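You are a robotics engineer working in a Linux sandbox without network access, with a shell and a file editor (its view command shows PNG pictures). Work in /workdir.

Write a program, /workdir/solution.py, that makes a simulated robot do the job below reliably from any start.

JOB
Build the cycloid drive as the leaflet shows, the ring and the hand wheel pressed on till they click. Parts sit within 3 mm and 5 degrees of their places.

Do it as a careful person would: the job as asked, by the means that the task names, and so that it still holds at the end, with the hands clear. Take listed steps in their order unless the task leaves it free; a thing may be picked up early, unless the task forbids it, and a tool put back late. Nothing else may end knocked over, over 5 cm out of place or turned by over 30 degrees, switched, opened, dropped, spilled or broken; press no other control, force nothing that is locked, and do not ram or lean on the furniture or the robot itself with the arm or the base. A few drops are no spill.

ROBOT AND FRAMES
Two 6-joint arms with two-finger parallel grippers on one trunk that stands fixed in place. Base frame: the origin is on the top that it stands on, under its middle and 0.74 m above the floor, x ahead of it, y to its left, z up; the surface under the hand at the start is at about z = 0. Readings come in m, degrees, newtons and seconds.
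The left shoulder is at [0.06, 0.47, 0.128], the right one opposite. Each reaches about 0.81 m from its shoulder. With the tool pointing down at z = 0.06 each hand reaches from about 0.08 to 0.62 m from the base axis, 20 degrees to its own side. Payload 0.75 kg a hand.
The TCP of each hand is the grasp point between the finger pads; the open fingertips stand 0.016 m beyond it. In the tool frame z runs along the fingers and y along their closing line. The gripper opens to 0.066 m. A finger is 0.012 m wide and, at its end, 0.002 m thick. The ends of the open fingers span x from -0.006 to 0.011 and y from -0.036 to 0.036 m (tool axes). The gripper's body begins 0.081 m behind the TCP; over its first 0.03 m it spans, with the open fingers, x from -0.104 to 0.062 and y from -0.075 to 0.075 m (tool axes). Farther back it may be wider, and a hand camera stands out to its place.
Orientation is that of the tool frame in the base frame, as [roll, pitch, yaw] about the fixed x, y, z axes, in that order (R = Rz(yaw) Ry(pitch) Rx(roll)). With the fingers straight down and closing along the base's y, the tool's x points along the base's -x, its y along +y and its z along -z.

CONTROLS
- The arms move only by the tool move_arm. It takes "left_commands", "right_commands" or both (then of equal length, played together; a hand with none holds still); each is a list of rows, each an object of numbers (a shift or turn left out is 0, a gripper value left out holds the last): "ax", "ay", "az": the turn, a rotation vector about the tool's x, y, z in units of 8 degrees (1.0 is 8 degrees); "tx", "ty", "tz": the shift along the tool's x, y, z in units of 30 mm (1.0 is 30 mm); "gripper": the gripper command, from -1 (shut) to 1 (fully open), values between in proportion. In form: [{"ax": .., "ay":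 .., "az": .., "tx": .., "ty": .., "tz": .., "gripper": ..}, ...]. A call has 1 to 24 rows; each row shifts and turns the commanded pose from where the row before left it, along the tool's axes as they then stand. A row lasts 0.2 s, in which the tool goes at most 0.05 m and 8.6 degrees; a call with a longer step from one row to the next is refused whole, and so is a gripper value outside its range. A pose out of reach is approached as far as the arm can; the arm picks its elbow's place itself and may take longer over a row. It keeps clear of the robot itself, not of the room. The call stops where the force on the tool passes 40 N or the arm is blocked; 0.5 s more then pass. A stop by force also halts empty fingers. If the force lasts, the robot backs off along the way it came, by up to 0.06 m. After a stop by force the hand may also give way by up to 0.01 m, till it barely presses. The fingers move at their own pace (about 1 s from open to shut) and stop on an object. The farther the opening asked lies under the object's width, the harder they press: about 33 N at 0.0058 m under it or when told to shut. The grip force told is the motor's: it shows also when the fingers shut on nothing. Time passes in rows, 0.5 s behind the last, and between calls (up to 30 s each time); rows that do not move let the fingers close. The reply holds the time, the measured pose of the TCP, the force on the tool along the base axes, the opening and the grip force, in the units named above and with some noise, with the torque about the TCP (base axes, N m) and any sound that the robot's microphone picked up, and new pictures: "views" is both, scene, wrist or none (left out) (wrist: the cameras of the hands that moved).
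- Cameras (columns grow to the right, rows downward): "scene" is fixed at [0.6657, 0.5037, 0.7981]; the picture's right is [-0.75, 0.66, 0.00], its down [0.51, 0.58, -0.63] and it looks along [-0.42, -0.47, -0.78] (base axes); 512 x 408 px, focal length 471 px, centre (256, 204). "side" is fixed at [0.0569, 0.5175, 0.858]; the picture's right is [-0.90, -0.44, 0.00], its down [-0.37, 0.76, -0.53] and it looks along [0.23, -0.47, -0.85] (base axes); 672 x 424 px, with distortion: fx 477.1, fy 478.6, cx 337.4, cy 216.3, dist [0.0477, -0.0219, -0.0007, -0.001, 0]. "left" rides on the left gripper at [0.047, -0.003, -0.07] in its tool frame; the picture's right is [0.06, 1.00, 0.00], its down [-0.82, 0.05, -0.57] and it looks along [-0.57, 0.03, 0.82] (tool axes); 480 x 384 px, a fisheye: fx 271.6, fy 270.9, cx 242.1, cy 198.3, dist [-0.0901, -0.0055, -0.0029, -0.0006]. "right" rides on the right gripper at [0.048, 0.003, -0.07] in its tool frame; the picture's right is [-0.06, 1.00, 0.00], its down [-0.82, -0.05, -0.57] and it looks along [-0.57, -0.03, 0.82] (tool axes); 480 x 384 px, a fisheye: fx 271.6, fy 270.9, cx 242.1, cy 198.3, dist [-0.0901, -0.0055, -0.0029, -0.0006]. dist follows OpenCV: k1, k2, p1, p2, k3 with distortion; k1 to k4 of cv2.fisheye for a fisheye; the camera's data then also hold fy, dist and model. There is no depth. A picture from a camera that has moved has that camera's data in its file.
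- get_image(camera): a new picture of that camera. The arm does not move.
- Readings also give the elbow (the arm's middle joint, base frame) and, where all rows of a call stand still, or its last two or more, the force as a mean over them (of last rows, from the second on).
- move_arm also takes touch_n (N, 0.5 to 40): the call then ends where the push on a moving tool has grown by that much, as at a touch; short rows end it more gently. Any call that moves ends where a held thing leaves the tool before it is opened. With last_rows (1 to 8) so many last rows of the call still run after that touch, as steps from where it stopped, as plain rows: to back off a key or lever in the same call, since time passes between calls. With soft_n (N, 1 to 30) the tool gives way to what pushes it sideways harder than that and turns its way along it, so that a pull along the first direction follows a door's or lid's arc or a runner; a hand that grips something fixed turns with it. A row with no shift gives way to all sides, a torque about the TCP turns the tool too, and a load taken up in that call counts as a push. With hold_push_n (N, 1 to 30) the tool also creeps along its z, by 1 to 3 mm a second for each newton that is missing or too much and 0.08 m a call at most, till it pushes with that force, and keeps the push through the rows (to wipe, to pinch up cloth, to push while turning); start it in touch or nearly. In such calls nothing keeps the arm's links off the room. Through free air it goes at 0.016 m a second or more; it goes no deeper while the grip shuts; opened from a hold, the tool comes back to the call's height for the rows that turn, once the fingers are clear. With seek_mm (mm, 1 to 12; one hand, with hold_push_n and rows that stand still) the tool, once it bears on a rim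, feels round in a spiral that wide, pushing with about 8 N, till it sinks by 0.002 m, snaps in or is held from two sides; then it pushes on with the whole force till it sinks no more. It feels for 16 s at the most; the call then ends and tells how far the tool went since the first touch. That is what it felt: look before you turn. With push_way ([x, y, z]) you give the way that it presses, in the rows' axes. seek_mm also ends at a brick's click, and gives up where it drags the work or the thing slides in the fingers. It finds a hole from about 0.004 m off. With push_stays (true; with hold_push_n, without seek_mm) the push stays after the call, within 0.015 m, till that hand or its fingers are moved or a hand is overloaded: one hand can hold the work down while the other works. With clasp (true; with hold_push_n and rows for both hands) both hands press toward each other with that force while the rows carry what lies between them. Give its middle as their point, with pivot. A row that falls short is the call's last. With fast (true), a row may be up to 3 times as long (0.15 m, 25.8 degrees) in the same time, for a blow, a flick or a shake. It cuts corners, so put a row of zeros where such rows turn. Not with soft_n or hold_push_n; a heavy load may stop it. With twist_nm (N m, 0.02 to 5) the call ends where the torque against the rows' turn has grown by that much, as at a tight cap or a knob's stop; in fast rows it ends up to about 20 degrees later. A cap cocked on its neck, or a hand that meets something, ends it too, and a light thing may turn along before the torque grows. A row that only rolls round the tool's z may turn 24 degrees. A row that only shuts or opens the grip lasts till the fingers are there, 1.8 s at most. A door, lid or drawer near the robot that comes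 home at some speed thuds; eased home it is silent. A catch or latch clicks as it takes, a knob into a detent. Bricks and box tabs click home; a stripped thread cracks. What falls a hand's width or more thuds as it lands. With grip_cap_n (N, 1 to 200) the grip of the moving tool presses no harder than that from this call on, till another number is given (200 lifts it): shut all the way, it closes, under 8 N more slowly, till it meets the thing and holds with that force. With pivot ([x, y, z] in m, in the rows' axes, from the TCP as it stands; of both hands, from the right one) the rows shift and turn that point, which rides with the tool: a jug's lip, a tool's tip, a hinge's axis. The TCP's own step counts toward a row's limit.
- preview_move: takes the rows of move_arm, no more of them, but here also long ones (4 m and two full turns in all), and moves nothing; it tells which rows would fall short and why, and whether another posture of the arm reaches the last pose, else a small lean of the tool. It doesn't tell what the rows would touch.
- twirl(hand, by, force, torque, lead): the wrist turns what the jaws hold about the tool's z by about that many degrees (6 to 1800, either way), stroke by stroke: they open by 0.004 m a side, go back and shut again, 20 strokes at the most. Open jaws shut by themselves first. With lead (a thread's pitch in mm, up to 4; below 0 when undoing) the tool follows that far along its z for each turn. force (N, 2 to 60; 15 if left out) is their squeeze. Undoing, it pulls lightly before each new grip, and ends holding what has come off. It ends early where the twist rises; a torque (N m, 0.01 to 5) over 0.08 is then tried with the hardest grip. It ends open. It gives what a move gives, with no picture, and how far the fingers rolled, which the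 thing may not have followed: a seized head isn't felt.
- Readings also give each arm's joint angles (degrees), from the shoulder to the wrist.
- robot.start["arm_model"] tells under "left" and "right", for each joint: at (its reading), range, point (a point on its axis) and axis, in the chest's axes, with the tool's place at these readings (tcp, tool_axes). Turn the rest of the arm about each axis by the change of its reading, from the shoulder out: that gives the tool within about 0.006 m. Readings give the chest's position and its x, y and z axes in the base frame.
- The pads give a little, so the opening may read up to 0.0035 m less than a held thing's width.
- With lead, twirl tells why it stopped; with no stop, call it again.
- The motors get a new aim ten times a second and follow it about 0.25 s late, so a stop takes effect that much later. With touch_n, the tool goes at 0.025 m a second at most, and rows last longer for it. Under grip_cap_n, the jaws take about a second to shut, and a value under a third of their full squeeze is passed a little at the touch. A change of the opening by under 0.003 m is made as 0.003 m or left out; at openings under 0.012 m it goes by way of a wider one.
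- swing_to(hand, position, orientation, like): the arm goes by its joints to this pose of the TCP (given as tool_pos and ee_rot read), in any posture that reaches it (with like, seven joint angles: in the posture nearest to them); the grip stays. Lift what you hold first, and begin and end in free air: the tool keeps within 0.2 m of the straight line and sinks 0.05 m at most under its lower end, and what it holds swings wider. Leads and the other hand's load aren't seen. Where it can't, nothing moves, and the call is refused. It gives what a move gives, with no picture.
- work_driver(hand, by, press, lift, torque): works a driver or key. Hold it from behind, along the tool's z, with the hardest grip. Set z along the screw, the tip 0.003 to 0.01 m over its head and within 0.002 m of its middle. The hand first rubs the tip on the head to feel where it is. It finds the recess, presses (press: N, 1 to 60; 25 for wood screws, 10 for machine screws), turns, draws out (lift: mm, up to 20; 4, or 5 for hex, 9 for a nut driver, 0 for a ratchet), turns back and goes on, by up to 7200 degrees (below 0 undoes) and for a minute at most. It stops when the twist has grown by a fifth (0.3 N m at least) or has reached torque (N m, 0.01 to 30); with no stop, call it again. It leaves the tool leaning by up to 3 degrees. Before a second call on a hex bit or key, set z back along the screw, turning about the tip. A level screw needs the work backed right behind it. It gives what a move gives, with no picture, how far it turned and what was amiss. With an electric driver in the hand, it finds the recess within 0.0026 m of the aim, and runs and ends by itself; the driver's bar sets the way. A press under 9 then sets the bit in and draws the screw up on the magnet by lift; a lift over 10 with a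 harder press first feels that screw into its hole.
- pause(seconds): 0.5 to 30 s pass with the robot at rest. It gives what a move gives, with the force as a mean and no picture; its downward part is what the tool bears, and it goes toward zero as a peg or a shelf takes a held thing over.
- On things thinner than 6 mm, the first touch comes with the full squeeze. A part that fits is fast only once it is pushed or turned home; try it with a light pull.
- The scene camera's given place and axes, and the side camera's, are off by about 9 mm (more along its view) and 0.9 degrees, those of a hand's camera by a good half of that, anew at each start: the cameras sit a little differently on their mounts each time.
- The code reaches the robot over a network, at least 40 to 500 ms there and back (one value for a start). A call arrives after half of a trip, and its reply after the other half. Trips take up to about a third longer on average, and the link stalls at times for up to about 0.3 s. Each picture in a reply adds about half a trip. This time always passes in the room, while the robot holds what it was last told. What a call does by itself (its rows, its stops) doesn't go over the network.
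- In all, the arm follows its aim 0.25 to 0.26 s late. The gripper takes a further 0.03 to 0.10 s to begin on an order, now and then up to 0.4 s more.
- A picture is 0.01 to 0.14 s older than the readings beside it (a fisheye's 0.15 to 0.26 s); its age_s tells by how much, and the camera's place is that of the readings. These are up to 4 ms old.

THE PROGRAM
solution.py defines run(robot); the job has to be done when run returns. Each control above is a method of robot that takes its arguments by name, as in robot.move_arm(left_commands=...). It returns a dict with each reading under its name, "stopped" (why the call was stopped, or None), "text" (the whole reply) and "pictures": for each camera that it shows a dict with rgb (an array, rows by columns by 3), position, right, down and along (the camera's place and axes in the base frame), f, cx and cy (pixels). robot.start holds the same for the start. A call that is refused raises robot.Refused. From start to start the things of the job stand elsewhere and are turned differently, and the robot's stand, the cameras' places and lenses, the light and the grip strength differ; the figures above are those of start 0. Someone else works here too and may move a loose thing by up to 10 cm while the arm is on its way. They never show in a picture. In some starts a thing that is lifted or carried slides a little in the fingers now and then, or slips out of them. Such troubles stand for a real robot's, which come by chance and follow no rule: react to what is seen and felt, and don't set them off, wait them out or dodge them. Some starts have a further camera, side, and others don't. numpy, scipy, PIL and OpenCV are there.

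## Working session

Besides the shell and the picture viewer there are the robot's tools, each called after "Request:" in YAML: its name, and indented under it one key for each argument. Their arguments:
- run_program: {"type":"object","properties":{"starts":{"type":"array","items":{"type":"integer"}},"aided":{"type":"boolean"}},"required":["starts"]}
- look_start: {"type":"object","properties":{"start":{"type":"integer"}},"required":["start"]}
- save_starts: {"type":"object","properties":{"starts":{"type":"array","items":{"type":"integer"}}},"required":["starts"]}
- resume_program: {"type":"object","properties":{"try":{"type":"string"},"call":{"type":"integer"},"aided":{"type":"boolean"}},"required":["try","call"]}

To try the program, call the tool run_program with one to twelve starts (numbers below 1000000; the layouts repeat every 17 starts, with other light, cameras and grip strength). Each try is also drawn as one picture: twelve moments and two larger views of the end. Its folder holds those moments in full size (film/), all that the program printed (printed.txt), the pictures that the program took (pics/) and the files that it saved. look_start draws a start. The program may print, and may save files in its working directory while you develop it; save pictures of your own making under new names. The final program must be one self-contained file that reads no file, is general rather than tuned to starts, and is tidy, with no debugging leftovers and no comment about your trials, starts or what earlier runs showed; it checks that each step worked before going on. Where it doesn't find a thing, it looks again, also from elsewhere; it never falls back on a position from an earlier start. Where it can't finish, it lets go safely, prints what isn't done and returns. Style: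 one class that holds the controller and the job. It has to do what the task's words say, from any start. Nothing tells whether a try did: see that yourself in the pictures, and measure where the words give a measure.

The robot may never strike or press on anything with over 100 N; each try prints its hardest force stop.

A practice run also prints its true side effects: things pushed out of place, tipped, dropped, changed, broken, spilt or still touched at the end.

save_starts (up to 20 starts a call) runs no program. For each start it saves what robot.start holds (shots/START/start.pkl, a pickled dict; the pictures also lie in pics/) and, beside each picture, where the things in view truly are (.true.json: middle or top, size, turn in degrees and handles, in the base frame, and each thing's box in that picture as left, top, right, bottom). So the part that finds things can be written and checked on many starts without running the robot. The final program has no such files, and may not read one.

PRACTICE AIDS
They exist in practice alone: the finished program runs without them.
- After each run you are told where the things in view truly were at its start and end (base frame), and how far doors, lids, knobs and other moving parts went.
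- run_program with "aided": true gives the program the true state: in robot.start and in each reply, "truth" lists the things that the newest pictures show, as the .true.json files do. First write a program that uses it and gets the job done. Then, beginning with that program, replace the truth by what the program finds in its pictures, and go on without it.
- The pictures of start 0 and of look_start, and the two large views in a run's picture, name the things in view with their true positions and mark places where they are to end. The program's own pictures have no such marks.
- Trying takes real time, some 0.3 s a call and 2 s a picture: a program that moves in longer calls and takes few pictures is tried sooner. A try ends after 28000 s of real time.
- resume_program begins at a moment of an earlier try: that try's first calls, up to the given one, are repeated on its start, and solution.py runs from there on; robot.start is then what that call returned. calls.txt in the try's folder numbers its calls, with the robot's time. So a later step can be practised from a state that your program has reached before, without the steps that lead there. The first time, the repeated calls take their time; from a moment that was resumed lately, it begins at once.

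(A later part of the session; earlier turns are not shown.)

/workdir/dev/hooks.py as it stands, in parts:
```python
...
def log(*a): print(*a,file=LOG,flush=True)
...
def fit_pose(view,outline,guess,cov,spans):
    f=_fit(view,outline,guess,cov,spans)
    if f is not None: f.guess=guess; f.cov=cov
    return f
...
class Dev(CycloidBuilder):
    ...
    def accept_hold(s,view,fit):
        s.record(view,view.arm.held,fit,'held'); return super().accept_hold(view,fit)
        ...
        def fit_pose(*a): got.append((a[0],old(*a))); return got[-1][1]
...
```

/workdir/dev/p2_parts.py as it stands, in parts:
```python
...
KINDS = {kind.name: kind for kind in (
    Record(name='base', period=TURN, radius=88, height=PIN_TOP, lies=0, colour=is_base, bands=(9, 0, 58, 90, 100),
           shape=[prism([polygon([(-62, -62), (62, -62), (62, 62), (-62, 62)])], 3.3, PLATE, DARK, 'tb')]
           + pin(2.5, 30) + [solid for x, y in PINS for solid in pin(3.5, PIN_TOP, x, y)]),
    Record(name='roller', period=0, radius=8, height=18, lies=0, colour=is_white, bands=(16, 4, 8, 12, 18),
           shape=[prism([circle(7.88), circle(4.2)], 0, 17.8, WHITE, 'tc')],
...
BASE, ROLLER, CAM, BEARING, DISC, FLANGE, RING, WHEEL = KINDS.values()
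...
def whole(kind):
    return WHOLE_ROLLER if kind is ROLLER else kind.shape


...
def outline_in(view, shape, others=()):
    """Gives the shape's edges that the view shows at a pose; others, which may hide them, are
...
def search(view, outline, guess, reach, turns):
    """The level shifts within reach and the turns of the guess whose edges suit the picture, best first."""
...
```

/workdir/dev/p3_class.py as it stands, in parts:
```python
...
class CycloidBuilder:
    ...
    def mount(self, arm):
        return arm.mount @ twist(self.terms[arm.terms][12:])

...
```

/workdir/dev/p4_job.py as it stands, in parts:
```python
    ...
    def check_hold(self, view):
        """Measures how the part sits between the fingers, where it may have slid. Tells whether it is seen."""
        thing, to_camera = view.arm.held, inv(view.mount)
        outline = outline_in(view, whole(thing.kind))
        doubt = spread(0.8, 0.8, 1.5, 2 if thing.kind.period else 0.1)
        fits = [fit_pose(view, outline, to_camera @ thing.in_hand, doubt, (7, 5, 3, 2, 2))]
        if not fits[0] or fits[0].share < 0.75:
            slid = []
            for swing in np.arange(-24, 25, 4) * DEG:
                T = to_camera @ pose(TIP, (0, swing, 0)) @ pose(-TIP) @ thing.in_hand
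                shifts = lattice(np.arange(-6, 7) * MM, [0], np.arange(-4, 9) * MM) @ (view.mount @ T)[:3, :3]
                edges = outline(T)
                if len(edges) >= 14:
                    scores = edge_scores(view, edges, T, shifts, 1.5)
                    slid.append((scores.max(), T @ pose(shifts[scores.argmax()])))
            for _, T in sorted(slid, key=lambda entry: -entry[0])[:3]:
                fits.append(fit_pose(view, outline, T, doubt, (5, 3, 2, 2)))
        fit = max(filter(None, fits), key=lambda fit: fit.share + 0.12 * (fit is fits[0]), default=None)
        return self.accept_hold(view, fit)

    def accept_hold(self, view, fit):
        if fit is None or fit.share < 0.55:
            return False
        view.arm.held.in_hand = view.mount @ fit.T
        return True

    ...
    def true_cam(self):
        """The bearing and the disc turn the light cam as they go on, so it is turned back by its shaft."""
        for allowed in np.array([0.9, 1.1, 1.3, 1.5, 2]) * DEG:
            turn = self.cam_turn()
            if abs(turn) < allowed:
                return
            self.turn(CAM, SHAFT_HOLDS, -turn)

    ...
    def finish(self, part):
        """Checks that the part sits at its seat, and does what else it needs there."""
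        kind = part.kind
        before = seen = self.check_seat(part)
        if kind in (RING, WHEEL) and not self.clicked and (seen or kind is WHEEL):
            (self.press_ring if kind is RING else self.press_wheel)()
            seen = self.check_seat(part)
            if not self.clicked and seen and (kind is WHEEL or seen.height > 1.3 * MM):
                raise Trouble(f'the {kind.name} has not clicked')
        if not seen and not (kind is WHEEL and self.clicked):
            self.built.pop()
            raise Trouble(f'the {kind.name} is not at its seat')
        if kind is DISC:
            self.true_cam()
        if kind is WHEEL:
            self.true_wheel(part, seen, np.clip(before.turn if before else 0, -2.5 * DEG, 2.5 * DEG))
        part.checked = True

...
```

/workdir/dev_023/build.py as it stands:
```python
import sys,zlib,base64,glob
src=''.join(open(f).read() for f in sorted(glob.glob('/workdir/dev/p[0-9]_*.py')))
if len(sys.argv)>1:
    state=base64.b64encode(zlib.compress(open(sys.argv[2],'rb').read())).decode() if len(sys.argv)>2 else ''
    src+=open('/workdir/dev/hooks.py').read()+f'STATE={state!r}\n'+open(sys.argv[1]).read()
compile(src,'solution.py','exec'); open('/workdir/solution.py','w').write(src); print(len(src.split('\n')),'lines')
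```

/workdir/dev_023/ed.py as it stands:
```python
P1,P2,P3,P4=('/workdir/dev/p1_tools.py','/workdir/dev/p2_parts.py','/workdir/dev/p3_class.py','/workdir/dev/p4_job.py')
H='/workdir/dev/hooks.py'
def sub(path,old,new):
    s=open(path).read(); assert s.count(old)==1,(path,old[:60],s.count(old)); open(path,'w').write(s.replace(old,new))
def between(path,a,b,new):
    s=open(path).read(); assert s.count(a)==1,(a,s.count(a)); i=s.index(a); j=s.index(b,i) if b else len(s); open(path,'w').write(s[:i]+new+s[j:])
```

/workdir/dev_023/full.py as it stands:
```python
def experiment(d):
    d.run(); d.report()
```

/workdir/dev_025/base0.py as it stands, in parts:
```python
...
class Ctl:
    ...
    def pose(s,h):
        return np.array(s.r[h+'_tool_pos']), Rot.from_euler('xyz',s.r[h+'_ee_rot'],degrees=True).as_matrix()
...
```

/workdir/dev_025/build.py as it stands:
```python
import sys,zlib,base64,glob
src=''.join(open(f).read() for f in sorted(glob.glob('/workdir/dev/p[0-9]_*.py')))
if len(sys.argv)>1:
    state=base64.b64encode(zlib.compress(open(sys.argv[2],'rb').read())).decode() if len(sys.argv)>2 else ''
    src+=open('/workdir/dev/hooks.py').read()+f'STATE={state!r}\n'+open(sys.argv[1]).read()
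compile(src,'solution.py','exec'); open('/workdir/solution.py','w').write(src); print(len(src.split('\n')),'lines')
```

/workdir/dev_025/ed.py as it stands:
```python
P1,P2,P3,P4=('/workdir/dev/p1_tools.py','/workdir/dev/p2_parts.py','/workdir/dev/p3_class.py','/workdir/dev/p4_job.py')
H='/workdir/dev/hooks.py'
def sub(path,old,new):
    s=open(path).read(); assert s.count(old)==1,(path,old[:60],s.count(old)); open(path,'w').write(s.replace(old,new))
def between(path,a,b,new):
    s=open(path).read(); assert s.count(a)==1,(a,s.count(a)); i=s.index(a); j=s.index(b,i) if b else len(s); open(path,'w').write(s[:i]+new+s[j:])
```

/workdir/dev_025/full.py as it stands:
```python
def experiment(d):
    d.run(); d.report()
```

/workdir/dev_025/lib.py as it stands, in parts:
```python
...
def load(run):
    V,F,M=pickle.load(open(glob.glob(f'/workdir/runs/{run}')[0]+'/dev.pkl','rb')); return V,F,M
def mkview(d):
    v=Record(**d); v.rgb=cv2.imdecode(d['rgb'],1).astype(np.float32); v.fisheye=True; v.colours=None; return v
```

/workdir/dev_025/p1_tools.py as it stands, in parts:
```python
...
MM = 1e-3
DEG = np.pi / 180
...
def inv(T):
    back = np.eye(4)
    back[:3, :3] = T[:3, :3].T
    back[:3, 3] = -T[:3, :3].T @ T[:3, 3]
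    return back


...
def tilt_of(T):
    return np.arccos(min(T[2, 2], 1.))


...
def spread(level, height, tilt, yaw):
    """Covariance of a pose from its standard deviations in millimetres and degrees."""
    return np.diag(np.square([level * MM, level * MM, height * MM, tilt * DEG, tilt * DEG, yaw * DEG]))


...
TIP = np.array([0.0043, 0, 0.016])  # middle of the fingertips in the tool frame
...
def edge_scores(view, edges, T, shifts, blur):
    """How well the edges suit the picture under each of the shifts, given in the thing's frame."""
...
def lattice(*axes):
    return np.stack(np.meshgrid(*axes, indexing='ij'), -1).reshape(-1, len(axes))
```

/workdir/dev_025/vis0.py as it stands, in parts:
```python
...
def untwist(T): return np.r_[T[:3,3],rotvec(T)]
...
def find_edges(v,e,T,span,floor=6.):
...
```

View /workdir/dev/g.png

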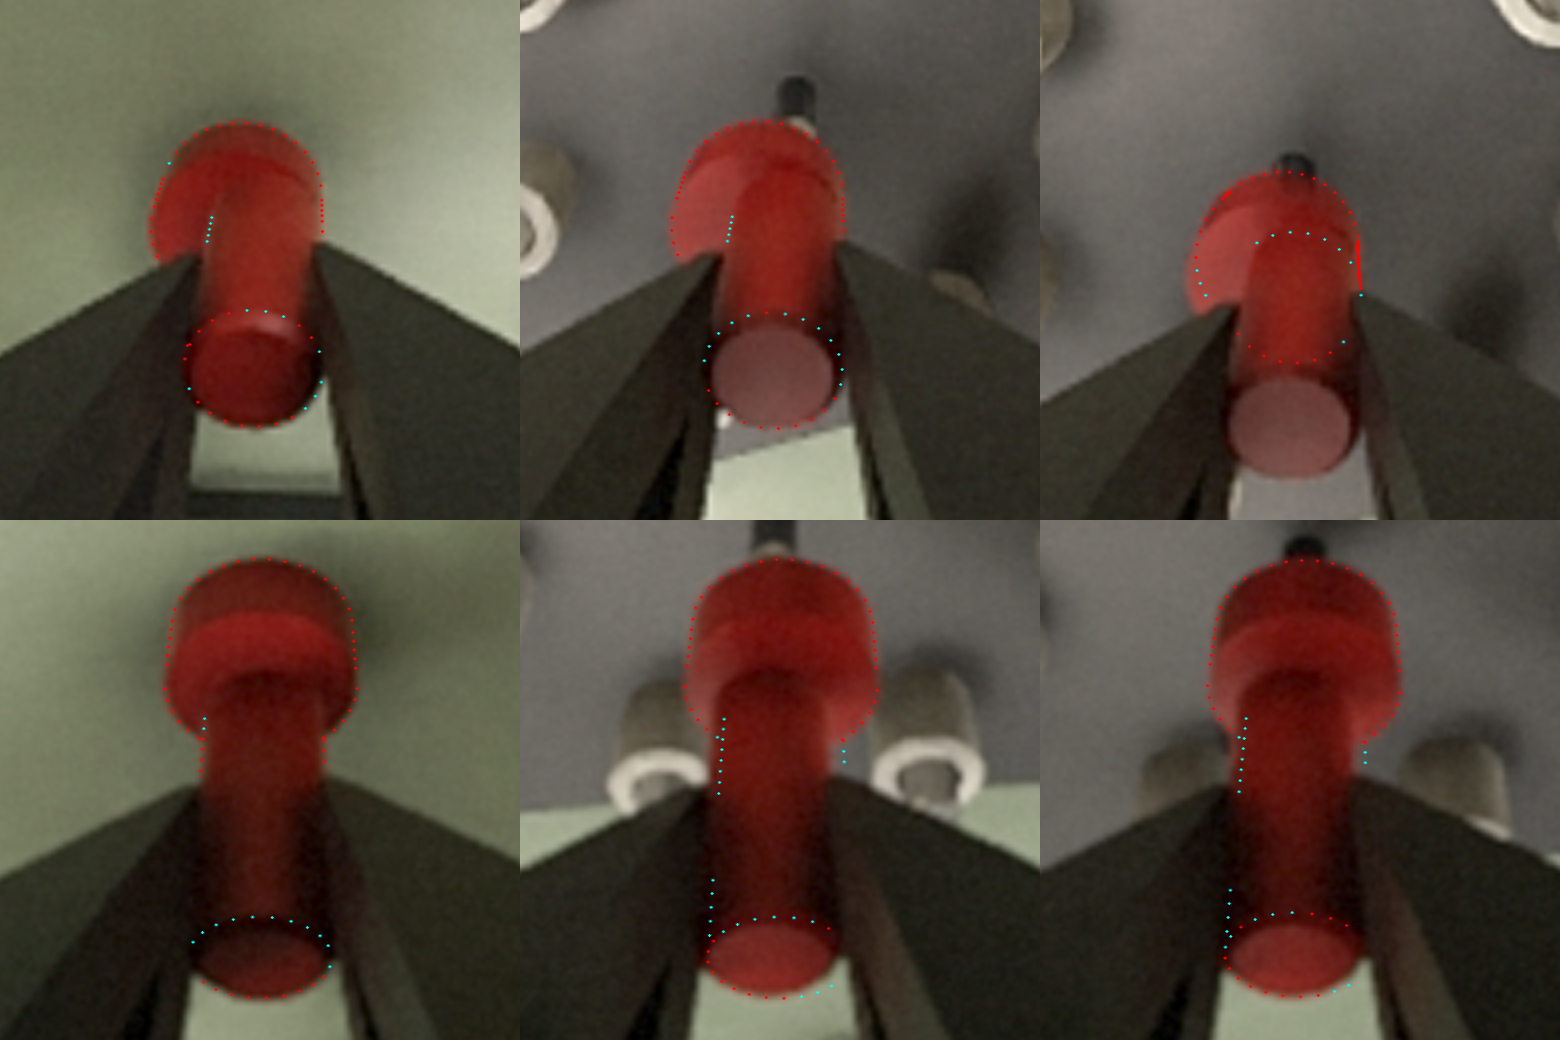

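```bash
cd /workdir && cat > dev/t31.py <<'EOF'
import re,glob,numpy as np,collections
num=lambda s:np.array([float(x) for x in s.split()])
tot=collections.Counter(); bad=collections.Counter(); slid=collections.Counter()
for run in sorted(glob.glob('runs/0[12][0-9]_start*')+glob.glob('runs/03[1-4]_start*')):
    if int(run[5:8])<17: continue
    try: L=open(run+'/log.txt').read().split('\n')
    except: continue
    prev=None
    for l in L:
        if 'PICK' in l: prev=None
        m=re.search(r'fit#(\d+) held (\w+) v(\d+) (\S+)/(\d+) d \[(.*?)\] \[(.*?)\] yaw (\S+) tilt (\S+) TRUE \[(.*?)\] yaw (\S+) tilt (\S+)',l)
        if not m: continue
        k=m.group(2); sh=float(m.group(4)); p=num(m.group(7)); tp=num(m.group(10)); yaw,tilt,ty,tt=(float(m.group(i)) for i in (8,9,11,12))
        tot[k]+=1
        per={'cam':360,'disc':60,'flange':120,'ring':360/7,'wheel':45}.get(k)
        dy=(yaw-ty+per/2)%per-per/2 if per else 0
        if tt>45: continue
        wrong=abs(tilt-tt)>4.5 or abs(dy)>6 or (abs(p[2]-tp[2])>3.5 and tt<5)
        if tt>4.5: slid[k]+=1
        if wrong:
            bad[k]+=1
            if prev!=k: print(run[5:8],run[-3:],'#'+m.group(1),k,'share',sh,'tilt %.0f/%.0f dz %.1f dyaw %.0f'%(tilt,tt,p[2]-tp[2],dy))
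            prev=k
print(tot,bad,slid,sep='\n')
EOF
python3 dev/t31.py
```

```text
017 t11 #218 wheel share 0.56 tilt 0/0 dz -0.1 dyaw -22
017 t15 #68 roller share 0.38 tilt 0/7 dz 2.5 dyaw 0
017 t15 #102 cam share 0.84 tilt 1/1 dz 1.3 dyaw 6
017 t15 #129 disc share 0.9 tilt 3/3 dz 3.9 dyaw 0
017 t15 #162 wheel share 0.62 tilt 1/0 dz 0.7 dyaw -22
017 rt2 #92 roller share 0.65 tilt 1/6 dz 1.2 dyaw 0
018 102 #81 roller share 0.82 tilt 10/0 dz -2.1 dyaw 0
018 104 #94 cam share 0.93 tilt 1/0 dz 0.2 dyaw -6
018 109 #123 disc share 0.92 tilt 3/3 dz 4.0 dyaw 0
018 110 #96 cam share 0.88 tilt 0/0 dz 0.5 dyaw 9
018 112 #91 cam share 0.56 tilt 0/0 dz -0.1 dyaw 12
019 102 #86 roller share 0.76 tilt 10/0 dz -1.7 dyaw 0
019 105 #92 cam share 0.76 tilt 1/0 dz 0.5 dyaw -8
019 105 #98 cam share 0.84 tilt 16/1 dz -6.1 dyaw -1
019 114 #114 cam share 0.84 tilt 1/0 dz 0.2 dyaw -9
019 114 #216 wheel share 0.52 tilt 1/12 dz 4.4 dyaw 1
019 117 #200 wheel share 0.64 tilt 12/7 dz 3.4 dyaw 1
019 118 #97 roller share 0.26 tilt 14/0 dz 2.2 dyaw 0
019 123 #31 roller share 0.73 tilt 5/0 dz -1.1 dyaw 0
019 123 #108 bearing share 0.69 tilt 5/11 dz 1.2 dyaw 0
021 125 #127 roller share 0.76 tilt 22/0 dz -0.9 dyaw 0
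021 125 #204 flange share 0.33 tilt 0/1 dz 1.7 dyaw -7
021 129 #196 cam share 0.84 tilt 21/0 dz 0.4 dyaw 8
021 130 #145 cam share 0.89 tilt 1/0 dz 0.8 dyaw -6
021 131 #60 roller share 0.55 tilt 60/0 dz 3.6 dyaw 0
021 132 #144 cam share 0.74 tilt 4/0 dz 1.5 dyaw 40
022 137 #44 roller share 0.79 tilt 4/0 dz -3.7 dyaw 0
022 137 #134 disc share 0.91 tilt 3/3 dz 3.8 dyaw 0
022 138 #90 cam share 0.86 tilt 3/0 dz 3.8 dyaw -2
022 139 #96 cam share 0.73 tilt 0/0 dz 0.2 dyaw -7
023 134 #282 wheel share 0.57 tilt 1/8 dz 2.4 dyaw 3
023 135 #136 cam share 0.81 tilt 0/1 dz 0.7 dyaw -11
023 135 #174 bearing share 0.65 tilt 5/10 dz 2.2 dyaw 0
023 135 #192 disc share 0.87 tilt 4/4 dz 4.5 dyaw -0
023 135 #271 ring share 0.86 tilt 2/2 dz 3.6 dyaw -1
023 136 #71 roller share 0.82 tilt 6/1 dz -4.8 dyaw 0
023 138 #119 cam share 0.75 tilt 1/0 dz 0.8 dyaw -8
023 138 #308 wheel share 0.66 tilt 0/5 dz -0.4 dyaw 0
023 140 #161 bearing share 0.8 tilt 3/8 dz 0.6 dyaw 0
023 143 #111 roller share 0.79 tilt 4/1 dz -3.9 dyaw 0
023 143 #187 bearing share 0.93 tilt 2/11 dz 4.2 dyaw 0
023 144 #117 cam share 0.75 tilt 0/0 dz 0.5 dyaw 6
024 150 #99 roller share 0.76 tilt 9/0 dz -1.7 dyaw 0
024 156 #107 cam share 0.75 tilt 0/0 dz 0.5 dyaw -8
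031 147 #254 flange share 0.46 tilt 5/0 dz -2.8 dyaw 26
031 147 #373 ring share 0.83 tilt 4/4 dz 5.3 dyaw -0
031 148 #289 ring share 0.89 tilt 4/4 dz 6.5 dyaw 0
031 155 #166 flange share 0.52 tilt 3/1 dz -2.1 dyaw -31
031 155 #254 flange share 0.78 tilt 27/27 dz 19.7 dyaw 7
031 207 #212 flange share 0.45 tilt 4/1 dz -5.5 dyaw 1
031 207 #399 ring share 0.85 tilt 4/4 dz 6.4 dyaw -0
031 207 #409 ring share 0.9 tilt 4/4 dz 6.2 dyaw -1
032 207 #105 cam share 0.73 tilt 1/0 dz 0.3 dyaw -7
033 162 #46 roller share 0.77 tilt 4/1 dz -3.6 dyaw 0
033 162 #109 cam share 0.79 tilt 0/0 dz 0.2 dyaw -8
033 163 #104 cam share 0.62 tilt 19/0 dz -3.4 dyaw 8
033 164 #20 roller share 0.77 tilt 4/0 dz -4.0 dyaw 0
034 165 #109 cam share 0.83 tilt 16/1 dz -6.1 dyaw -1
034 167 #51 roller share 0.67 tilt 2/7 dz -1.0 dyaw 0
034 167 #110 cam share 0.85 tilt 1/1 dz 1.2 dyaw 6
034 169 #105 cam share 0.67 tilt 1/1 dz 1.4 dyaw 22
034 173 #109 cam share 0.72 tilt 1/0 dz 0.4 dyaw -8
034 174 #63 roller share 0.65 tilt 6/1 dz -1.5 dyaw 0
034 207 #105 cam share 0.75 tilt 1/0 dz 0.2 dyaw -8
Counter({'roller': 2303, 'flange': 627, 'disc': 520, 'ring': 471, 'bearing': 470, 'cam': 434, 'wheel': 355})
Counter({'cam': 67, 'wheel': 30, 'roller': 19, 'flange': 14, 'ring': 8, 'disc': 5, 'bearing': 4})
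Counter({'wheel': 27, 'flange': 25, 'roller': 19, 'disc': 13, 'bearing': 13, 'cam': 7, 'ring': 5})
```

```bash
cd /workdir && cat > dev/t32.py <<'EOF'
exec(open('/workdir/dev/lib.py').read())
import re,os
num=lambda s:np.array([float(x) for x in s.split()])
part=int(sys.argv[1]); out=[]
runs=[r for r in sorted(glob.glob('runs/0[12][0-9]_start*')+glob.glob('runs/03[1-4]_start*')) if int(r[5:8])>=18 and os.path.exists(r+'/dev.pkl')]
for run in runs[part::2]:
    try: V,F,M=pickle.load(open(run+'/dev.pkl','rb'))
    except Exception as e: print(run,e); continue
    prev=None
    for l in open(run+'/log.txt'):
        if 'PICK' in l or 'SETDOWN' in l: prev=None
        m=re.search(r'fit#(\d+) held (\w+) v(\d+) (\S+)/(\d+) d \[(.*?)\] \[(.*?)\] yaw (\S+) tilt (\S+) TRUE \[(.*?)\] yaw (\S+) tilt (\S+)',l)
        if not m: continue
        f=F[int(m.group(1))]; d=V[f['view']]
        rec=dict(run=run[5:8]+run[-4:],fit=int(m.group(1)),kind=m.group(2),view=d,share=float(m.group(4)),tp=num(m.group(10)),ty=float(m.group(11)),tt=float(m.group(12)),chosen=d['mount']@f['T'],prev=prev)
        if prev is not None: rec['view']={k:v for k,v in d.items() if k!='truth'}; out.append(rec)
        if rec['share']>=0.55: prev=dict(T=rec['chosen'],share=rec['share'],p=num(m.group(7)),tp=rec['tp'],tilt=float(m.group(9)),tt=rec['tt'],dy=float(m.group(8))-rec['ty'],rgb=d['rgb'])
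pickle.dump(out,open(f'/tmp/held{part}.pkl','wb')); print(len(out))
EOF
python3 dev/t32.py 0 & python3 dev/t32.py 1; wait; ls -la /tmp/held*; df -h /tmp /workdir | cat
```

```text
1721
1858
-rw-r--r-- 1 agent agent 605474308 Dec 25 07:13 /tmp/held0.pkl
-rw-r--r-- 1 agent agent 550216621 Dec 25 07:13 /tmp/held1.pkl
Filesystem      Size  Used Avail Use% Mounted on
/dev/vda        252G   18G   64G  22% /
/dev/vda        252G   18G   64G  22% /
```

```bash
cd /workdir && cat > dev/t33.py <<'EOF'
exec(open('/workdir/dev/lib.py').read())
part=int(sys.argv[1]); R=pickle.load(open(f'/tmp/held{part}.pkl','rb')); out=[]
for n,r in enumerate(R):
    view=mkview(r['view']); kind=KINDS[r['kind']]; to_camera=inv(view.mount); in_hand=r['prev']['T']
    outline=outline_in(view,whole(kind)); doubt=spread(0.8,0.8,1.5,2 if kind.period else 0.1)
    fits=[fit_pose(view,outline,to_camera@in_hand,doubt,(7,5,3,2,2))]
    if not fits[0] or fits[0].share<0.75:
        slid=[]
        for swing in np.arange(-24,25,4)*DEG:
            T=to_camera@pose(TIP,(0,swing,0))@pose(-TIP)@in_hand
            shifts=lattice(np.arange(-6,7)*MM,[0],np.arange(-4,9)*MM)@(view.mount@T)[:3,:3]
            edges=outline(T)
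            if len(edges)>=14:
                scores=edge_scores(view,edges,T,shifts,1.5); slid.append((scores.max(),T@pose(shifts[scores.argmax()])))
        for _,T in sorted(slid,key=lambda e:-e[0])[:3]: fits.append(fit_pose(view,outline,T,doubt,(5,3,2,2)))
    C=[]
    for f in fits:
        if f is None: C.append(None); continue
        _,_,c=find_edges(view,f.edges,f.T,2); W=view.T@f.T
        C.append(dict(share=f.share,n=len(f.good),strong=(f.good*c/(c+10)).mean(),es=edge_scores(view,f.edges,f.T,np.zeros((1,3)),1.0)[0],tilt=tilt_of(W)/DEG,z=W[2,3]*1e3,move=untwist(inv(in_hand)@view.mount@f.T)/np.repeat([MM,DEG],3)))
    out.append(dict({k:v for k,v in r.items() if k not in('view','prev')},C=C,idx=(part,n),pshare=r['prev']['share'],perr=(r['prev']['tilt']-r['prev']['tt'],r['prev']['p'][2]-r['prev']['tp'][2])))
pickle.dump(out,open(f'/tmp/cand{part}.pkl','wb'))
EOF
export OMP_NUM_THREADS=1; time (python3 dev/t33.py 0 & python3 dev/t33.py 1; wait)
cat > dev/t34.py <<'EOF'
import pickle,numpy as np,sys
np.set_printoptions(precision=1,suppress=True,linewidth=200)
R=pickle.load(open('/tmp/cand0.pkl','rb'))+pickle.load(open('/tmp/cand1.pkl','rb'))
for r in sorted(R,key=lambda r:(r['kind'],r['run'],r['fit'])):
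    C=r['C']
    if len(C)<2 or r['tt']>40 or r['kind'] not in sys.argv[1:]: continue
    S=[c for c in C[1:] if c]; u=C[0]
    if not S or not u: continue
    b=max(S,key=lambda c:c['share'])
    if b['share']<max(0.55,u['share']+0.08): continue
    e=lambda c:abs(c['tilt']-r['tt'])/3+abs(c['z']-r['tp'][2])/2
    print(r['run'],'#%d'%r['fit'],r['kind'],'prev %.2f'%r['pshare'],'uns %.2f %.2f %.2f e%.1f'%(u['share'],u['strong'],u['es'],e(u)),'| slid %.2f %.2f %.2f e%.1f'%(b['share'],b['strong'],b['es'],e(b)),b['move'],'FALSE' if e(b)>e(u)+0.7 else 'true' if e(u)>e(b)+0.7 else '')
EOF
python3 dev/t34.py cam roller
```

```text
019t105 #98 cam prev 0.88 uns 0.70 0.36 0.58 e0.5 | slid 0.86 0.43 0.64 e7.9 [  1.3  -1.8  -6.5 -13.2  -7.6  -0.3] FALSE
019t105 #102 cam prev 0.80 uns 0.72 0.38 0.60 e5.7 | slid 0.83 0.42 0.66 e6.0 [-0.  -0.2  4.2 -0.6 -0.2  0.1] 
019t117 #112 cam prev 0.78 uns 0.71 0.35 0.55 e0.3 | slid 0.81 0.40 0.58 e2.3 [ 1.2 -0.2 -3.8  1.1  3.   0.1] FALSE
019t117 #116 cam prev 0.75 uns 0.41 0.20 0.39 e1.5 | slid 0.71 0.33 0.50 e1.3 [-2.5  0.9 -1.5  2.7  7.2  0.3] 
022t135 #98 cam prev 0.82 uns 0.67 0.34 0.52 e1.4 | slid 0.81 0.40 0.62 e1.2 [ 3.4 -1.1  1.5 -1.3 -4.1 -0.1] 
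024t153 #104 cam prev 0.78 uns 0.73 0.39 0.58 e0.2 | slid 0.83 0.49 0.76 e9.1 [-0.6  2.4 -7.1 16.2  3.3  0. ] FALSE
033t163 #105 cam prev 0.62 uns 0.52 0.33 0.64 e5.8 | slid 0.76 0.47 0.74 e2.3 [  0.8  -2.3   4.1 -17.  -10.1  -0.1] true
034t165 #107 cam prev 0.77 uns 0.72 0.37 0.53 e0.7 | slid 0.81 0.42 0.61 e0.6 [ 0.2  0.3 -1.7 -2.   0.6  0.3] 
034t165 #109 cam prev 0.72 uns 0.68 0.35 0.50 e0.5 | slid 0.83 0.40 0.60 e7.9 [ 1.1  2.8 -6.7 14.9 -5.2 -0.7] FALSE
034t165 #181 cam prev 0.74 uns 0.70 0.33 0.52 e0.6 | slid 0.79 0.35 0.52 e0.6 [-0.2 -0.8  2.2  0.7  0.8 -0.1] 
034t169 #105 cam prev 0.81 uns 0.67 0.35 0.61 e0.8 | slid 0.76 0.39 0.66 e1.3 [-0.7 -1.4  0.2 -1.8  2.3 -1.6] 
034t171 #110 cam prev 0.72 uns 0.70 0.33 0.51 e0.8 | slid 0.79 0.37 0.52 e2.7 [ 0.8  0.3 -5.1 -1.7  2.2  0. ] FALSE
018t102 #82 roller prev 0.82 uns 0.40 0.18 0.26 e3.0 | slid 0.71 0.41 0.56 e1.4 [ 2.2 -2.1  2.3 -6.3 -6.  -0. ] true
018t102 #84 roller prev 0.82 uns 0.44 0.20 0.29 e3.6 | slid 0.72 0.43 0.59 e2.0 [ 2.2 -2.1  2.6 -6.2 -6.2 -0. ] true
018t103 #43 roller prev 0.68 uns 0.60 0.39 0.59 e0.2 | slid 0.70 0.43 0.58 e0.3 [-0.   0.1  0.   0.2 -0.   0. ] 
018t104 #66 roller prev 0.61 uns 0.58 0.35 0.68 e0.7 | slid 0.68 0.38 0.66 e1.7 [-0.1 -0.2 -0.3 -3.1  0.9 -0. ] FALSE
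018t105 #19 roller prev 0.72 uns 0.70 0.43 0.48 e0.7 | slid 0.78 0.49 0.30 e3.5 [ 0.9  0.8 -5.3 -2.8  5.1 -0. ] FALSE
018t105 #21 roller prev 0.62 uns 0.72 0.42 0.49 e1.0 | slid 0.82 0.49 0.31 e2.9 [ 0.8  0.7 -4.8 -2.7  4.8 -0. ] FALSE
018t105 #61 roller prev 0.65 uns 0.68 0.39 0.45 e0.7 | slid 0.76 0.43 0.27 e3.0 [ 1.3 -0.1 -4.2 -0.2  5.7 -0. ] FALSE
019t102 #89 roller prev 0.55 uns 0.62 0.37 0.54 e2.7 | slid 0.76 0.49 0.66 e1.7 [ 2.1 -2.4  2.6 -6.7 -6.9  0.2] true
019t102 #91 roller prev 0.63 uns 0.62 0.36 0.53 e3.8 | slid 0.74 0.46 0.67 e2.0 [ 2.  -2.5  2.7 -6.9 -6.7  0.2] true
019t103 #42 roller prev 0.67 uns 0.62 0.39 0.57 e0.2 | slid 0.73 0.44 0.53 e0.5 [ 0.  -0.2  0.7  0.6  0.2  0. ] 
019t115 #78 roller prev 0.76 uns 0.69 0.40 0.55 e0.1 | slid 0.83 0.47 0.57 e2.8 [ 0.4  0.2 -2.6 -2.1  5.4 -0. ] FALSE
019t118 #31 roller prev 0.58 uns 0.68 0.37 0.52 e0.5 | slid 0.76 0.40 0.48 e1.7 [-0.4 -0.2  2.   1.2 -0.9  0. ] FALSE
019t118 #86 roller prev 0.59 uns 0.50 0.27 0.21 e0.4 | slid 0.64 0.40 0.52 e6.5 [ 0.5  1.4 -6.7  9.2 -2.8 -0.1] FALSE
019t118 #93 roller prev 0.79 uns 0.47 0.23 0.11 e0.4 | slid 0.58 0.36 0.44 e3.9 [-0.  -0.   1.3 -0.3 -9.1 -0.1] FALSE
019t118 #95 roller prev 0.79 uns 0.49 0.25 0.23 e0.4 | slid 0.64 0.40 0.49 e5.4 [ 1.2 -0.1 -6.1 -0.2 -9.2 -0. ] FALSE
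021t125 #128 roller prev 0.76 uns 0.70 0.41 0.70 e7.5 | slid 0.91 0.57 0.81 e3.0 [  6.6   0.1   5.2   0.8 -20.6  -0.1] true
021t126 #82 roller prev 0.77 uns 0.68 0.41 0.46 e0.1 | slid 0.78 0.44 0.38 e2.8 [ 0.6  0.4 -3.  -2.6  4.4 -0. ] FALSE
021t131 #80 roller prev 0.69 uns 0.65 0.43 0.79 e0.4 | slid 0.75 0.50 0.70 e0.7 [-0.2  1.  -0.6  3.9  1.5 -0. ] 
022t133 #59 roller prev 0.74 uns 0.68 0.43 0.39 e1.2 | slid 0.80 0.47 0.40 e1.8 [ 0.2 -0.1 -2.5  2.4  4.2 -0. ] 
022t135 #84 roller prev 0.67 uns 0.62 0.31 0.30 e0.6 | slid 0.71 0.34 0.23 e3.8 [ 0.1  1.1 -4.9 -5.5  1.5  0.1] FALSE
022t140 #65 roller prev 0.78 uns 0.66 0.40 0.49 e1.2 | slid 0.75 0.46 0.53 e0.4 [-0.   0.1 -1.2 -0.4  0.   0. ] true
022t142 #23 roller prev 0.85 uns 0.74 0.48 0.63 e0.8 | slid 0.83 0.54 0.69 e0.3 [ 0.2 -0.2 -1.7  0.9  1.2  0. ] 
023t136 #65 roller prev 0.72 uns 0.66 0.36 0.23 e0.5 | slid 0.78 0.40 0.19 e5.0 [-0.3  1.9 -6.6 -5.7  0.4  0. ] FALSE
023t136 #71 roller prev 0.70 uns 0.67 0.36 0.27 e1.2 | slid 0.82 0.42 0.23 e4.1 [-0.2  1.7 -6.5 -5.8  0.3 -0. ] FALSE
023t140 #79 roller prev 0.87 uns 0.68 0.36 0.26 e1.3 | slid 0.86 0.45 0.21 e2.3 [ 0.9  0.1 -3.7 -0.2  5.1 -0. ] FALSE
023t140 #83 roller prev 0.61 uns 0.64 0.38 0.44 e1.4 | slid 0.79 0.46 0.50 e2.0 [-1.3 -0.4  3.9  0.6 -5.4  0. ] 
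023t143 #99 roller prev 0.72 uns 0.57 0.31 0.59 e0.6 | slid 0.69 0.35 0.62 e1.6 [-0.4 -0.4 -0.2 -2.2  3.7 -0. ] FALSE
023t143 #111 roller prev 0.73 uns 0.67 0.37 0.49 e0.2 | slid 0.79 0.42 0.43 e3.1 [-0.9 -0.  -3.7 -1.1 -4.1  0. ] FALSE
024t149 #85 roller prev 0.77 uns 0.57 0.35 0.69 e0.8 | slid 0.71 0.41 0.68 e1.7 [-0.3 -0.2 -0.1 -2.   3.8 -0. ] FALSE
024t150 #100 roller prev 0.76 uns 0.65 0.43 0.75 e3.2 | slid 0.90 0.62 0.86 e1.8 [ 2.8 -0.   3.7 -0.2 -8.5  0. ] true
024t154 #34 roller prev 0.64 uns 0.67 0.44 0.74 e0.4 | slid 0.80 0.50 0.74 e1.2 [ 0.2  0.8 -2.4 -2.4  1.5  0.1] FALSE
031t150 #49 roller prev 0.74 uns 0.68 0.39 0.42 e0.9 | slid 0.80 0.45 0.52 e2.4 [ 0.6 -0.2 -3.4  2.4  4.1 -0. ] FALSE
031t205 #22 roller prev 0.77 uns 0.72 0.41 0.53 e1.4 | slid 0.81 0.46 0.63 e1.4 [-0.3 -0.8  2.2  4.3 -2.  -0. ] 
033t159 #72 roller prev 0.75 uns 0.61 0.39 0.50 e0.4 | slid 0.71 0.43 0.56 e1.1 [-0.1 -0.2 -0.7 -3.2  2.5  0. ] 
033t162 #46 roller prev 0.58 uns 0.58 0.34 0.45 e0.5 | slid 0.77 0.43 0.53 e3.0 [-0.1  0.6 -2.9 -4.   1.2  0. ] FALSE
033t164 #20 roller prev 0.65 uns 0.64 0.36 0.52 e0.8 | slid 0.77 0.41 0.54 e3.3 [-0.3  1.  -3.6 -4.1 -0.7  0. ] FALSE
033t164 #36 roller prev 0.64 uns 0.73 0.42 0.78 e1.0 | slid 0.87 0.51 0.76 e1.0 [-0.2  0.1  0.7  3.8 -1.9  0. ] 
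034t167 #47 roller prev 0.91 uns 0.66 0.36 0.40 e0.9 | slid 0.75 0.42 0.48 e2.0 [ 0.5 -0.3 -2.3  2.1  5.  -0.1] FALSE
034t167 #49 roller prev 0.66 uns 0.70 0.40 0.45 e1.1 | slid 0.84 0.48 0.51 e2.1 [ 0.8 -0.3 -3.3  2.3  4.4 -0. ] FALSE
034t174 #63 roller prev 0.72 uns 0.53 0.34 0.70 e1.0 | slid 0.65 0.41 0.67 e2.4 [ 0.2  0.4 -2.4 -4.6  3.   0. ] FALSE
real	1m13.918s
user	2m25.545s
sys	0m0.749s
```

```bash
cd /workdir && python3 dev/t34.py bearing disc flange ring wheel; cat > dev/t35.py <<'EOF'
import pickle,numpy as np,sys
np.set_printoptions(precision=2,suppress=True,linewidth=200)
R=pickle.load(open('/tmp/cand0.pkl','rb'))+pickle.load(open('/tmp/cand1.pkl','rb'))
for k in 'roller cam bearing disc flange ring wheel'.split():
    S=np.array([r['C'][0]['share'] for r in R if r['kind']==k and r['C'][0] and r['tt']<4 and abs(r['perr'][0])<3])
    print(k,len(S),np.percentile(S,[0.5,2,5,25,50,75]))
print('truly tilted rollers/cams')
for r in R:
    if r['kind'] in('roller','cam') and 3.5<r['tt']<40: print(r['run'],r['fit'],r['kind'],'true tilt',r['tt'],[(round(c['share'],2),round(c['tilt']),round(c['z']-r['tp'][2],1)) for c in r['C'] if c])
EOF
python3 dev/t35.py
```

```text
023t135 #174 bearing prev 0.71 uns 0.65 0.30 0.49 e2.7 | slid 0.76 0.35 0.50 e1.8 [-1.5 -0.1  1.3  0.4  9.6 -0.2] true
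023t138 #162 bearing prev 0.81 uns 0.74 0.48 0.69 e1.2 | slid 0.83 0.53 0.70 e6.5 [-3.   0.1  0.5 -0.3 20.9  0.1] FALSE
022t142 #148 flange prev 0.74 uns 0.73 0.42 0.64 e1.3 | slid 0.82 0.47 0.65 e1.4 [-2.   0.   0.2  0.1  4.3  0.8] 
023t138 #251 flange prev 0.76 uns 0.64 0.42 0.68 e0.7 | slid 0.77 0.49 0.68 e0.8 [-0.2 -0.7  0.9 -1.3  0.3  0. ] 
031t148 #257 flange prev 0.63 uns 0.63 0.34 0.53 e0.8 | slid 0.76 0.39 0.51 e0.3 [ 1.6  0.1 -2.   0.7  0.7 -1.1] 
019t114 #210 wheel prev 0.63 uns 0.70 0.39 0.48 e0.5 | slid 0.80 0.43 0.52 e2.2 [-0.1 -0.3 -0.3 -2.6  5.5  1.5] FALSE
019t117 #200 wheel prev 0.63 uns 0.55 0.32 0.37 e2.3 | slid 0.64 0.39 0.52 e3.2 [-0.1 -0.2  2.7 -0.5 11.5  0.4] FALSE
019t117 #206 wheel prev 0.64 uns 0.50 0.33 0.49 e10.3 | slid 0.58 0.38 0.54 e8.4 [ 1.8  0.1 -1.3 -0.1 -5.1 -1.2] true
023t138 #298 wheel prev 0.72 uns 0.68 0.41 0.41 e1.6 | slid 0.77 0.49 0.54 e2.2 [ 0.2  0.1 -0.9 -0.3  8.3 -2. ] 
023t138 #302 wheel prev 0.68 uns 0.65 0.39 0.46 e1.7 | slid 0.74 0.45 0.49 e3.0 [-0.5  0.1 -0.3 -0.4 11.  -3. ] FALSE
023t138 #310 wheel prev 0.66 uns 0.64 0.39 0.47 e1.8 | slid 0.77 0.47 0.52 e1.7 [-0.6  0.2  0.3 -0.4  8.1 -2. ] 
023t141 #275 wheel prev 0.67 uns 0.51 0.31 0.54 e1.0 | slid 0.60 0.36 0.54 e4.9 [-1.3  0.3  1.   0.2 16.  -1. ] FALSE
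024t146 #207 wheel prev 0.57 uns 0.55 0.33 0.46 e0.3 | slid 0.64 0.38 0.47 e1.5 [ 1.  -0.2 -0.5 -0.8 -3.9  0.1] FALSE
roller 1397 [0.52 0.58 0.63 0.72 0.8  0.87]
cam 268 [0.69 0.71 0.74 0.81 0.85 0.9 ]
bearing 340 [0.71 0.72 0.75 0.8  0.97 1.  ]
disc 391 [0.81 0.83 0.85 0.88 0.91 0.94]
flange 478 [0.12 0.3  0.39 0.7  0.75 0.8 ]
ring 344 [0.8  0.82 0.83 0.87 0.88 0.9 ]
wheel 217 [0.52 0.56 0.6  0.65 0.7  0.77]
truly tilted rollers/cams
018t102 33 roller true tilt 4.0 [(np.float64(0.8), 2, np.float64(2.0))]
018t102 82 roller true tilt 9.0 [(np.float64(0.4), 0, np.float64(-0.1)), (np.float64(0.55), 6, np.float64(5.3)), (np.float64(0.25), 0, np.float64(5.7)), (np.float64(0.71), 9, np.float64(2.6))]
018t102 84 roller true tilt 10.0 [(np.float64(0.44), 0, np.float64(0.6)), (np.float64(0.62), 7, np.float64(5.6)), (np.float64(0.23), 0, np.float64(5.8)), (np.float64(0.72), 9, np.float64(3.1))]
019t102 69 roller true tilt 4.0 [(np.float64(0.63), 3, np.float64(1.8)), (np.float64(0.61), 12, np.float64(-1.3)), (np.float64(0.67), 14, np.float64(1.6)), (np.float64(0.51), 20, np.float64(4.9))]
019t102 87 roller true tilt 9.0 [(np.float64(0.6), 1, np.float64(0.5)), (np.float64(0.6), 2, np.float64(0.1)), (np.float64(0.5), 1, np.float64(0.1)), (np.float64(0.66), 9, np.float64(-0.4))]
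019t102 89 roller true tilt 10.0 [(np.float64(0.62), 2, np.float64(0.2)), (np.float64(0.61), 3, np.float64(0.9)), (np.float64(0.65), 9, np.float64(-1.0)), (np.float64(0.76), 9, np.float64(2.8))]
019t102 91 roller true tilt 11.0 [(np.float64(0.62), 1, np.float64(0.8)), (np.float64(0.64), 4, np.float64(1.5)), (np.float64(0.74), 10, np.float64(3.3)), (np.float64(0.56), 2, np.float64(3.8))]
019t105 100 cam true tilt 15.0 [(np.float64(0.8), 1, np.float64(-2.2))]
019t105 102 cam true tilt 16.0 [(np.float64(0.72), 2, np.float64(-2.0)), (np.float64(0.83), 1, np.float64(2.0)), (np.float64(0.82), 3, np.float64(0.2)), (np.float64(0.82), 4, np.float64(1.0))]
019t117 116 cam true tilt 4.0 [(np.float64(0.41), 1, np.float64(1.3)), (np.float64(0.71), 7, np.float64(-0.4)), (np.float64(0.66), 4, np.float64(2.8)), (np.float64(0.67), 10, np.float64(-2.4))]
020t121 15 roller true tilt 7.0 [(np.float64(0.59), 3, np.float64(1.8)), (np.float64(0.66), 6, np.float64(0.4)), (np.float64(0.54), 4, np.float64(-0.6)), (np.float64(0.45), 11, np.float64(1.5))]
021t128 78 roller true tilt 4.0 [(np.float64(0.71), 0, np.float64(-2.6)), (np.float64(0.69), 4, np.float64(0.3)), (np.float64(0.71), 5, np.float64(1.0)), (np.float64(0.63), 2, np.float64(-3.5))]
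021t128 80 roller true tilt 4.0 [(np.float64(0.71), 0, np.float64(-2.1)), (np.float64(0.73), 5, np.float64(1.1)), (np.float64(0.7), 5, np.float64(1.5)), (np.float64(0.55), 4, np.float64(-2.7))]
021t132 155 cam true tilt 4.0 [(np.float64(0.95), 4, np.float64(0.1))]
023t135 29 roller true tilt 6.0 [(np.float64(0.8), 4, np.float64(1.5))]
023t135 31 roller true tilt 8.0 [(np.float64(0.75), 5, np.float64(2.4))]
023t135 75 roller true tilt 4.0 [(np.float64(0.93), 2, np.float64(1.7))]
023t144 124 cam true tilt 5.0 [(np.float64(0.94), 4, np.float64(2.1))]
024t150 100 roller true tilt 9.0 [(np.float64(0.65), 0, np.float64(0.5)), (np.float64(0.88), 9, np.float64(2.7)), (np.float64(0.9), 9, np.float64(3.4)), (np.float64(0.64), 9, np.float64(2.0))]
033t162 48 roller true tilt 4.0 [(np.float64(0.89), 0, np.float64(-2.9))]
033t164 22 roller true tilt 4.0 [(np.float64(0.68), 0, np.float64(-3.0)), (np.float64(0.69), 1, np.float64(-1.6)), (np.float64(0.61), 3, np.float64(-1.1)), (np.float64(0.65), 2, np.float64(-3.2))]
034t172 81 roller true tilt 4.0 [(np.float64(0.79), 2, np.float64(0.2))]
034t174 40 roller true tilt 6.0 [(np.float64(0.68), 2, np.float64(2.2)), (np.float64(0.62), 3, np.float64(2.1)), (np.float64(0.68), 2, np.float64(2.1)), (np.float64(0.58), 5, np.float64(2.8))]
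034t174 65 roller true tilt 5.0 [(np.float64(0.61), 1, np.float64(-0.5)), (np.float64(0.57), 2, np.float64(0.7)), (np.float64(0.6), 22, np.float64(-5.1)), (np.float64(0.61), 1, np.float64(0.1))]
019t123 33 roller true tilt 5.0 [(np.float64(0.81), 1, np.float64(-0.1))]
021t125 128 roller true tilt 22.0 [(np.float64(0.7), 1, np.float64(-0.7)), (np.float64(0.88), 22, np.float64(3.9)), (np.float64(0.6), 8, np.float64(0.6)), (np.float64(0.91), 20, np.float64(5.0))]
022t135 96 cam true tilt 4.0 [(np.float64(0.82), 4, np.float64(1.2))]
022t135 98 cam true tilt 5.0 [(np.float64(0.67), 1, np.float64(0.4)), (np.float64(0.81), 4, np.float64(2.1)), (np.float64(0.79), 7, np.float64(-0.0)), (np.float64(0.73), 11, np.float64(-0.6))]
022t137 45 roller true tilt 4.0 [(np.float64(0.75), 0, np.float64(-2.0))]
022t137 47 roller true tilt 4.0 [(np.float64(0.81), 0, np.float64(-2.2))]
022t143 110 cam true tilt 4.0 [(np.float64(0.92), 2, np.float64(2.9))]
023t134 132 cam true tilt 5.0 [(np.float64(0.77), 4, np.float64(2.6))]
023t134 140 cam true tilt 4.0 [(np.float64(0.89), 4, np.float64(3.1))]
023t134 144 cam true tilt 5.0 [(np.float64(0.83), 5, np.float64(2.4))]
023t140 81 roller true tilt 4.0 [(np.float64(0.61), 1, np.float64(-1.5)), (np.float64(0.45), 24, np.float64(1.4)), (np.float64(0.55), 1, np.float64(0.4)), (np.float64(0.53), 1, np.float64(0.4))]
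023t140 83 roller true tilt 4.0 [(np.float64(0.64), 0, np.float64(-0.4)), (np.float64(0.66), 1, np.float64(0.8)), (np.float64(0.52), 25, np.float64(0.3)), (np.float64(0.79), 5, np.float64(3.1))]
023t143 89 roller true tilt 7.0 [(np.float64(0.87), 5, np.float64(1.6))]
023t143 113 roller true tilt 4.0 [(np.float64(0.81), 1, np.float64(-3.0))]
023t143 115 roller true tilt 4.0 [(np.float64(0.83), 0, np.float64(-2.9))]
023t143 117 roller true tilt 4.0 [(np.float64(0.81), 0, np.float64(-2.6))]
023t143 131 cam true tilt 4.0 [(np.float64(0.82), 2, np.float64(2.5))]
023t143 137 cam true tilt 4.0 [(np.float64(0.84), 2, np.float64(2.7))]
024t149 87 roller true tilt 4.0 [(np.float64(0.67), 0, np.float64(-1.3)), (np.float64(0.68), 5, np.float64(0.8)), (np.float64(0.62), 1, np.float64(-0.3)), (np.float64(0.6), 2, np.float64(-1.9))]
031t205 20 roller true tilt 4.0 [(np.float64(0.77), 0, np.float64(-0.4))]
031t205 22 roller true tilt 4.0 [(np.float64(0.72), 0, np.float64(-0.2)), (np.float64(0.58), 6, np.float64(3.0)), (np.float64(0.81), 5, np.float64(2.1)), (np.float64(0.68), 0, np.float64(0.6))]
032t155 58 roller true tilt 4.0 [(np.float64(0.75), 0, np.float64(-2.8)), (np.float64(0.35), 24, np.float64(3.7)), (np.float64(0.68), 4, np.float64(0.5)), (np.float64(0.38), 12, np.float64(0.9))]
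033t163 105 cam true tilt 19.0 [(np.float64(0.52), 2, np.float64(0.3)), (np.float64(0.76), 20, np.float64(4.1)), (np.float64(0.65), 9, np.float64(-1.4)), (np.float64(0.68), 4, np.float64(-0.8))]
034t165 61 roller true tilt 5.0 [(np.float64(0.79), 3, np.float64(0.8))]
034t167 51 roller true tilt 7.0 [(np.float64(0.67), 2, np.float64(-1.0)), (np.float64(0.63), 1, np.float64(-1.9)), (np.float64(0.67), 3, np.float64(-0.3)), (np.float64(0.62), 5, np.float64(-3.0))]
```

```bash
cd /workdir && rm /tmp/held*.pkl; cat > /tmp/ed2.py <<'EOF'
exec(open('/workdir/dev/ed.py').read())
between(P4,'        fits = [fit_pose(view, outline, to_camera @ thing.in_hand, doubt, (7, 5, 3, 2, 2))]','    def accept_hold(self, view, fit):','''        fit = fit_pose(view, outline, to_camera @ thing.in_hand, doubt, (7, 5, 3, 2, 2))
        share = fit.share if fit else 0
        if share < 0.6:     # only then, since a wide search also finds false fits
            slid = []
            for swing in np.arange(-24, 25, 4) * DEG:
                T = to_camera @ pose(TIP, (0, swing, 0)) @ pose(-TIP) @ thing.in_hand
                shifts = lattice(np.arange(-6, 7) * MM, [0], np.arange(-4, 9) * MM) @ (view.mount @ T)[:3, :3]
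                edges = outline(T)
                if len(edges) >= 14:
                    scores = edge_scores(view, edges, T, shifts, 1.5)
                    slid.append((scores.max(), T @ pose(shifts[scores.argmax()])))
            slid.sort(key=lambda entry: -entry[0])
            fits = filter(None, (fit_pose(view, outline, T, doubt, (5, 3, 2, 2)) for _, T in slid[:3]))
            fit = max((other for other in fits if other.share > max(share + 0.2, 0.65)),
                      key=lambda other: other.share, default=fit)
        return self.accept_hold(view, fit)

''')
sub(P4,"for allowed in np.array([0.9, 1.1, 1.3, 1.5, 2]) * DEG:","for allowed in np.array([2, 2.5, 3, 4]) * DEG:")
sub(P4,"""        if kind is DISC:
            self.true_cam()""","""        if kind in (BEARING, DISC):
            self.true_cam()""")
EOF
python3 /tmp/ed2.py && python3 dev/build.py dev/full.py
```

```text
2133 lines
```

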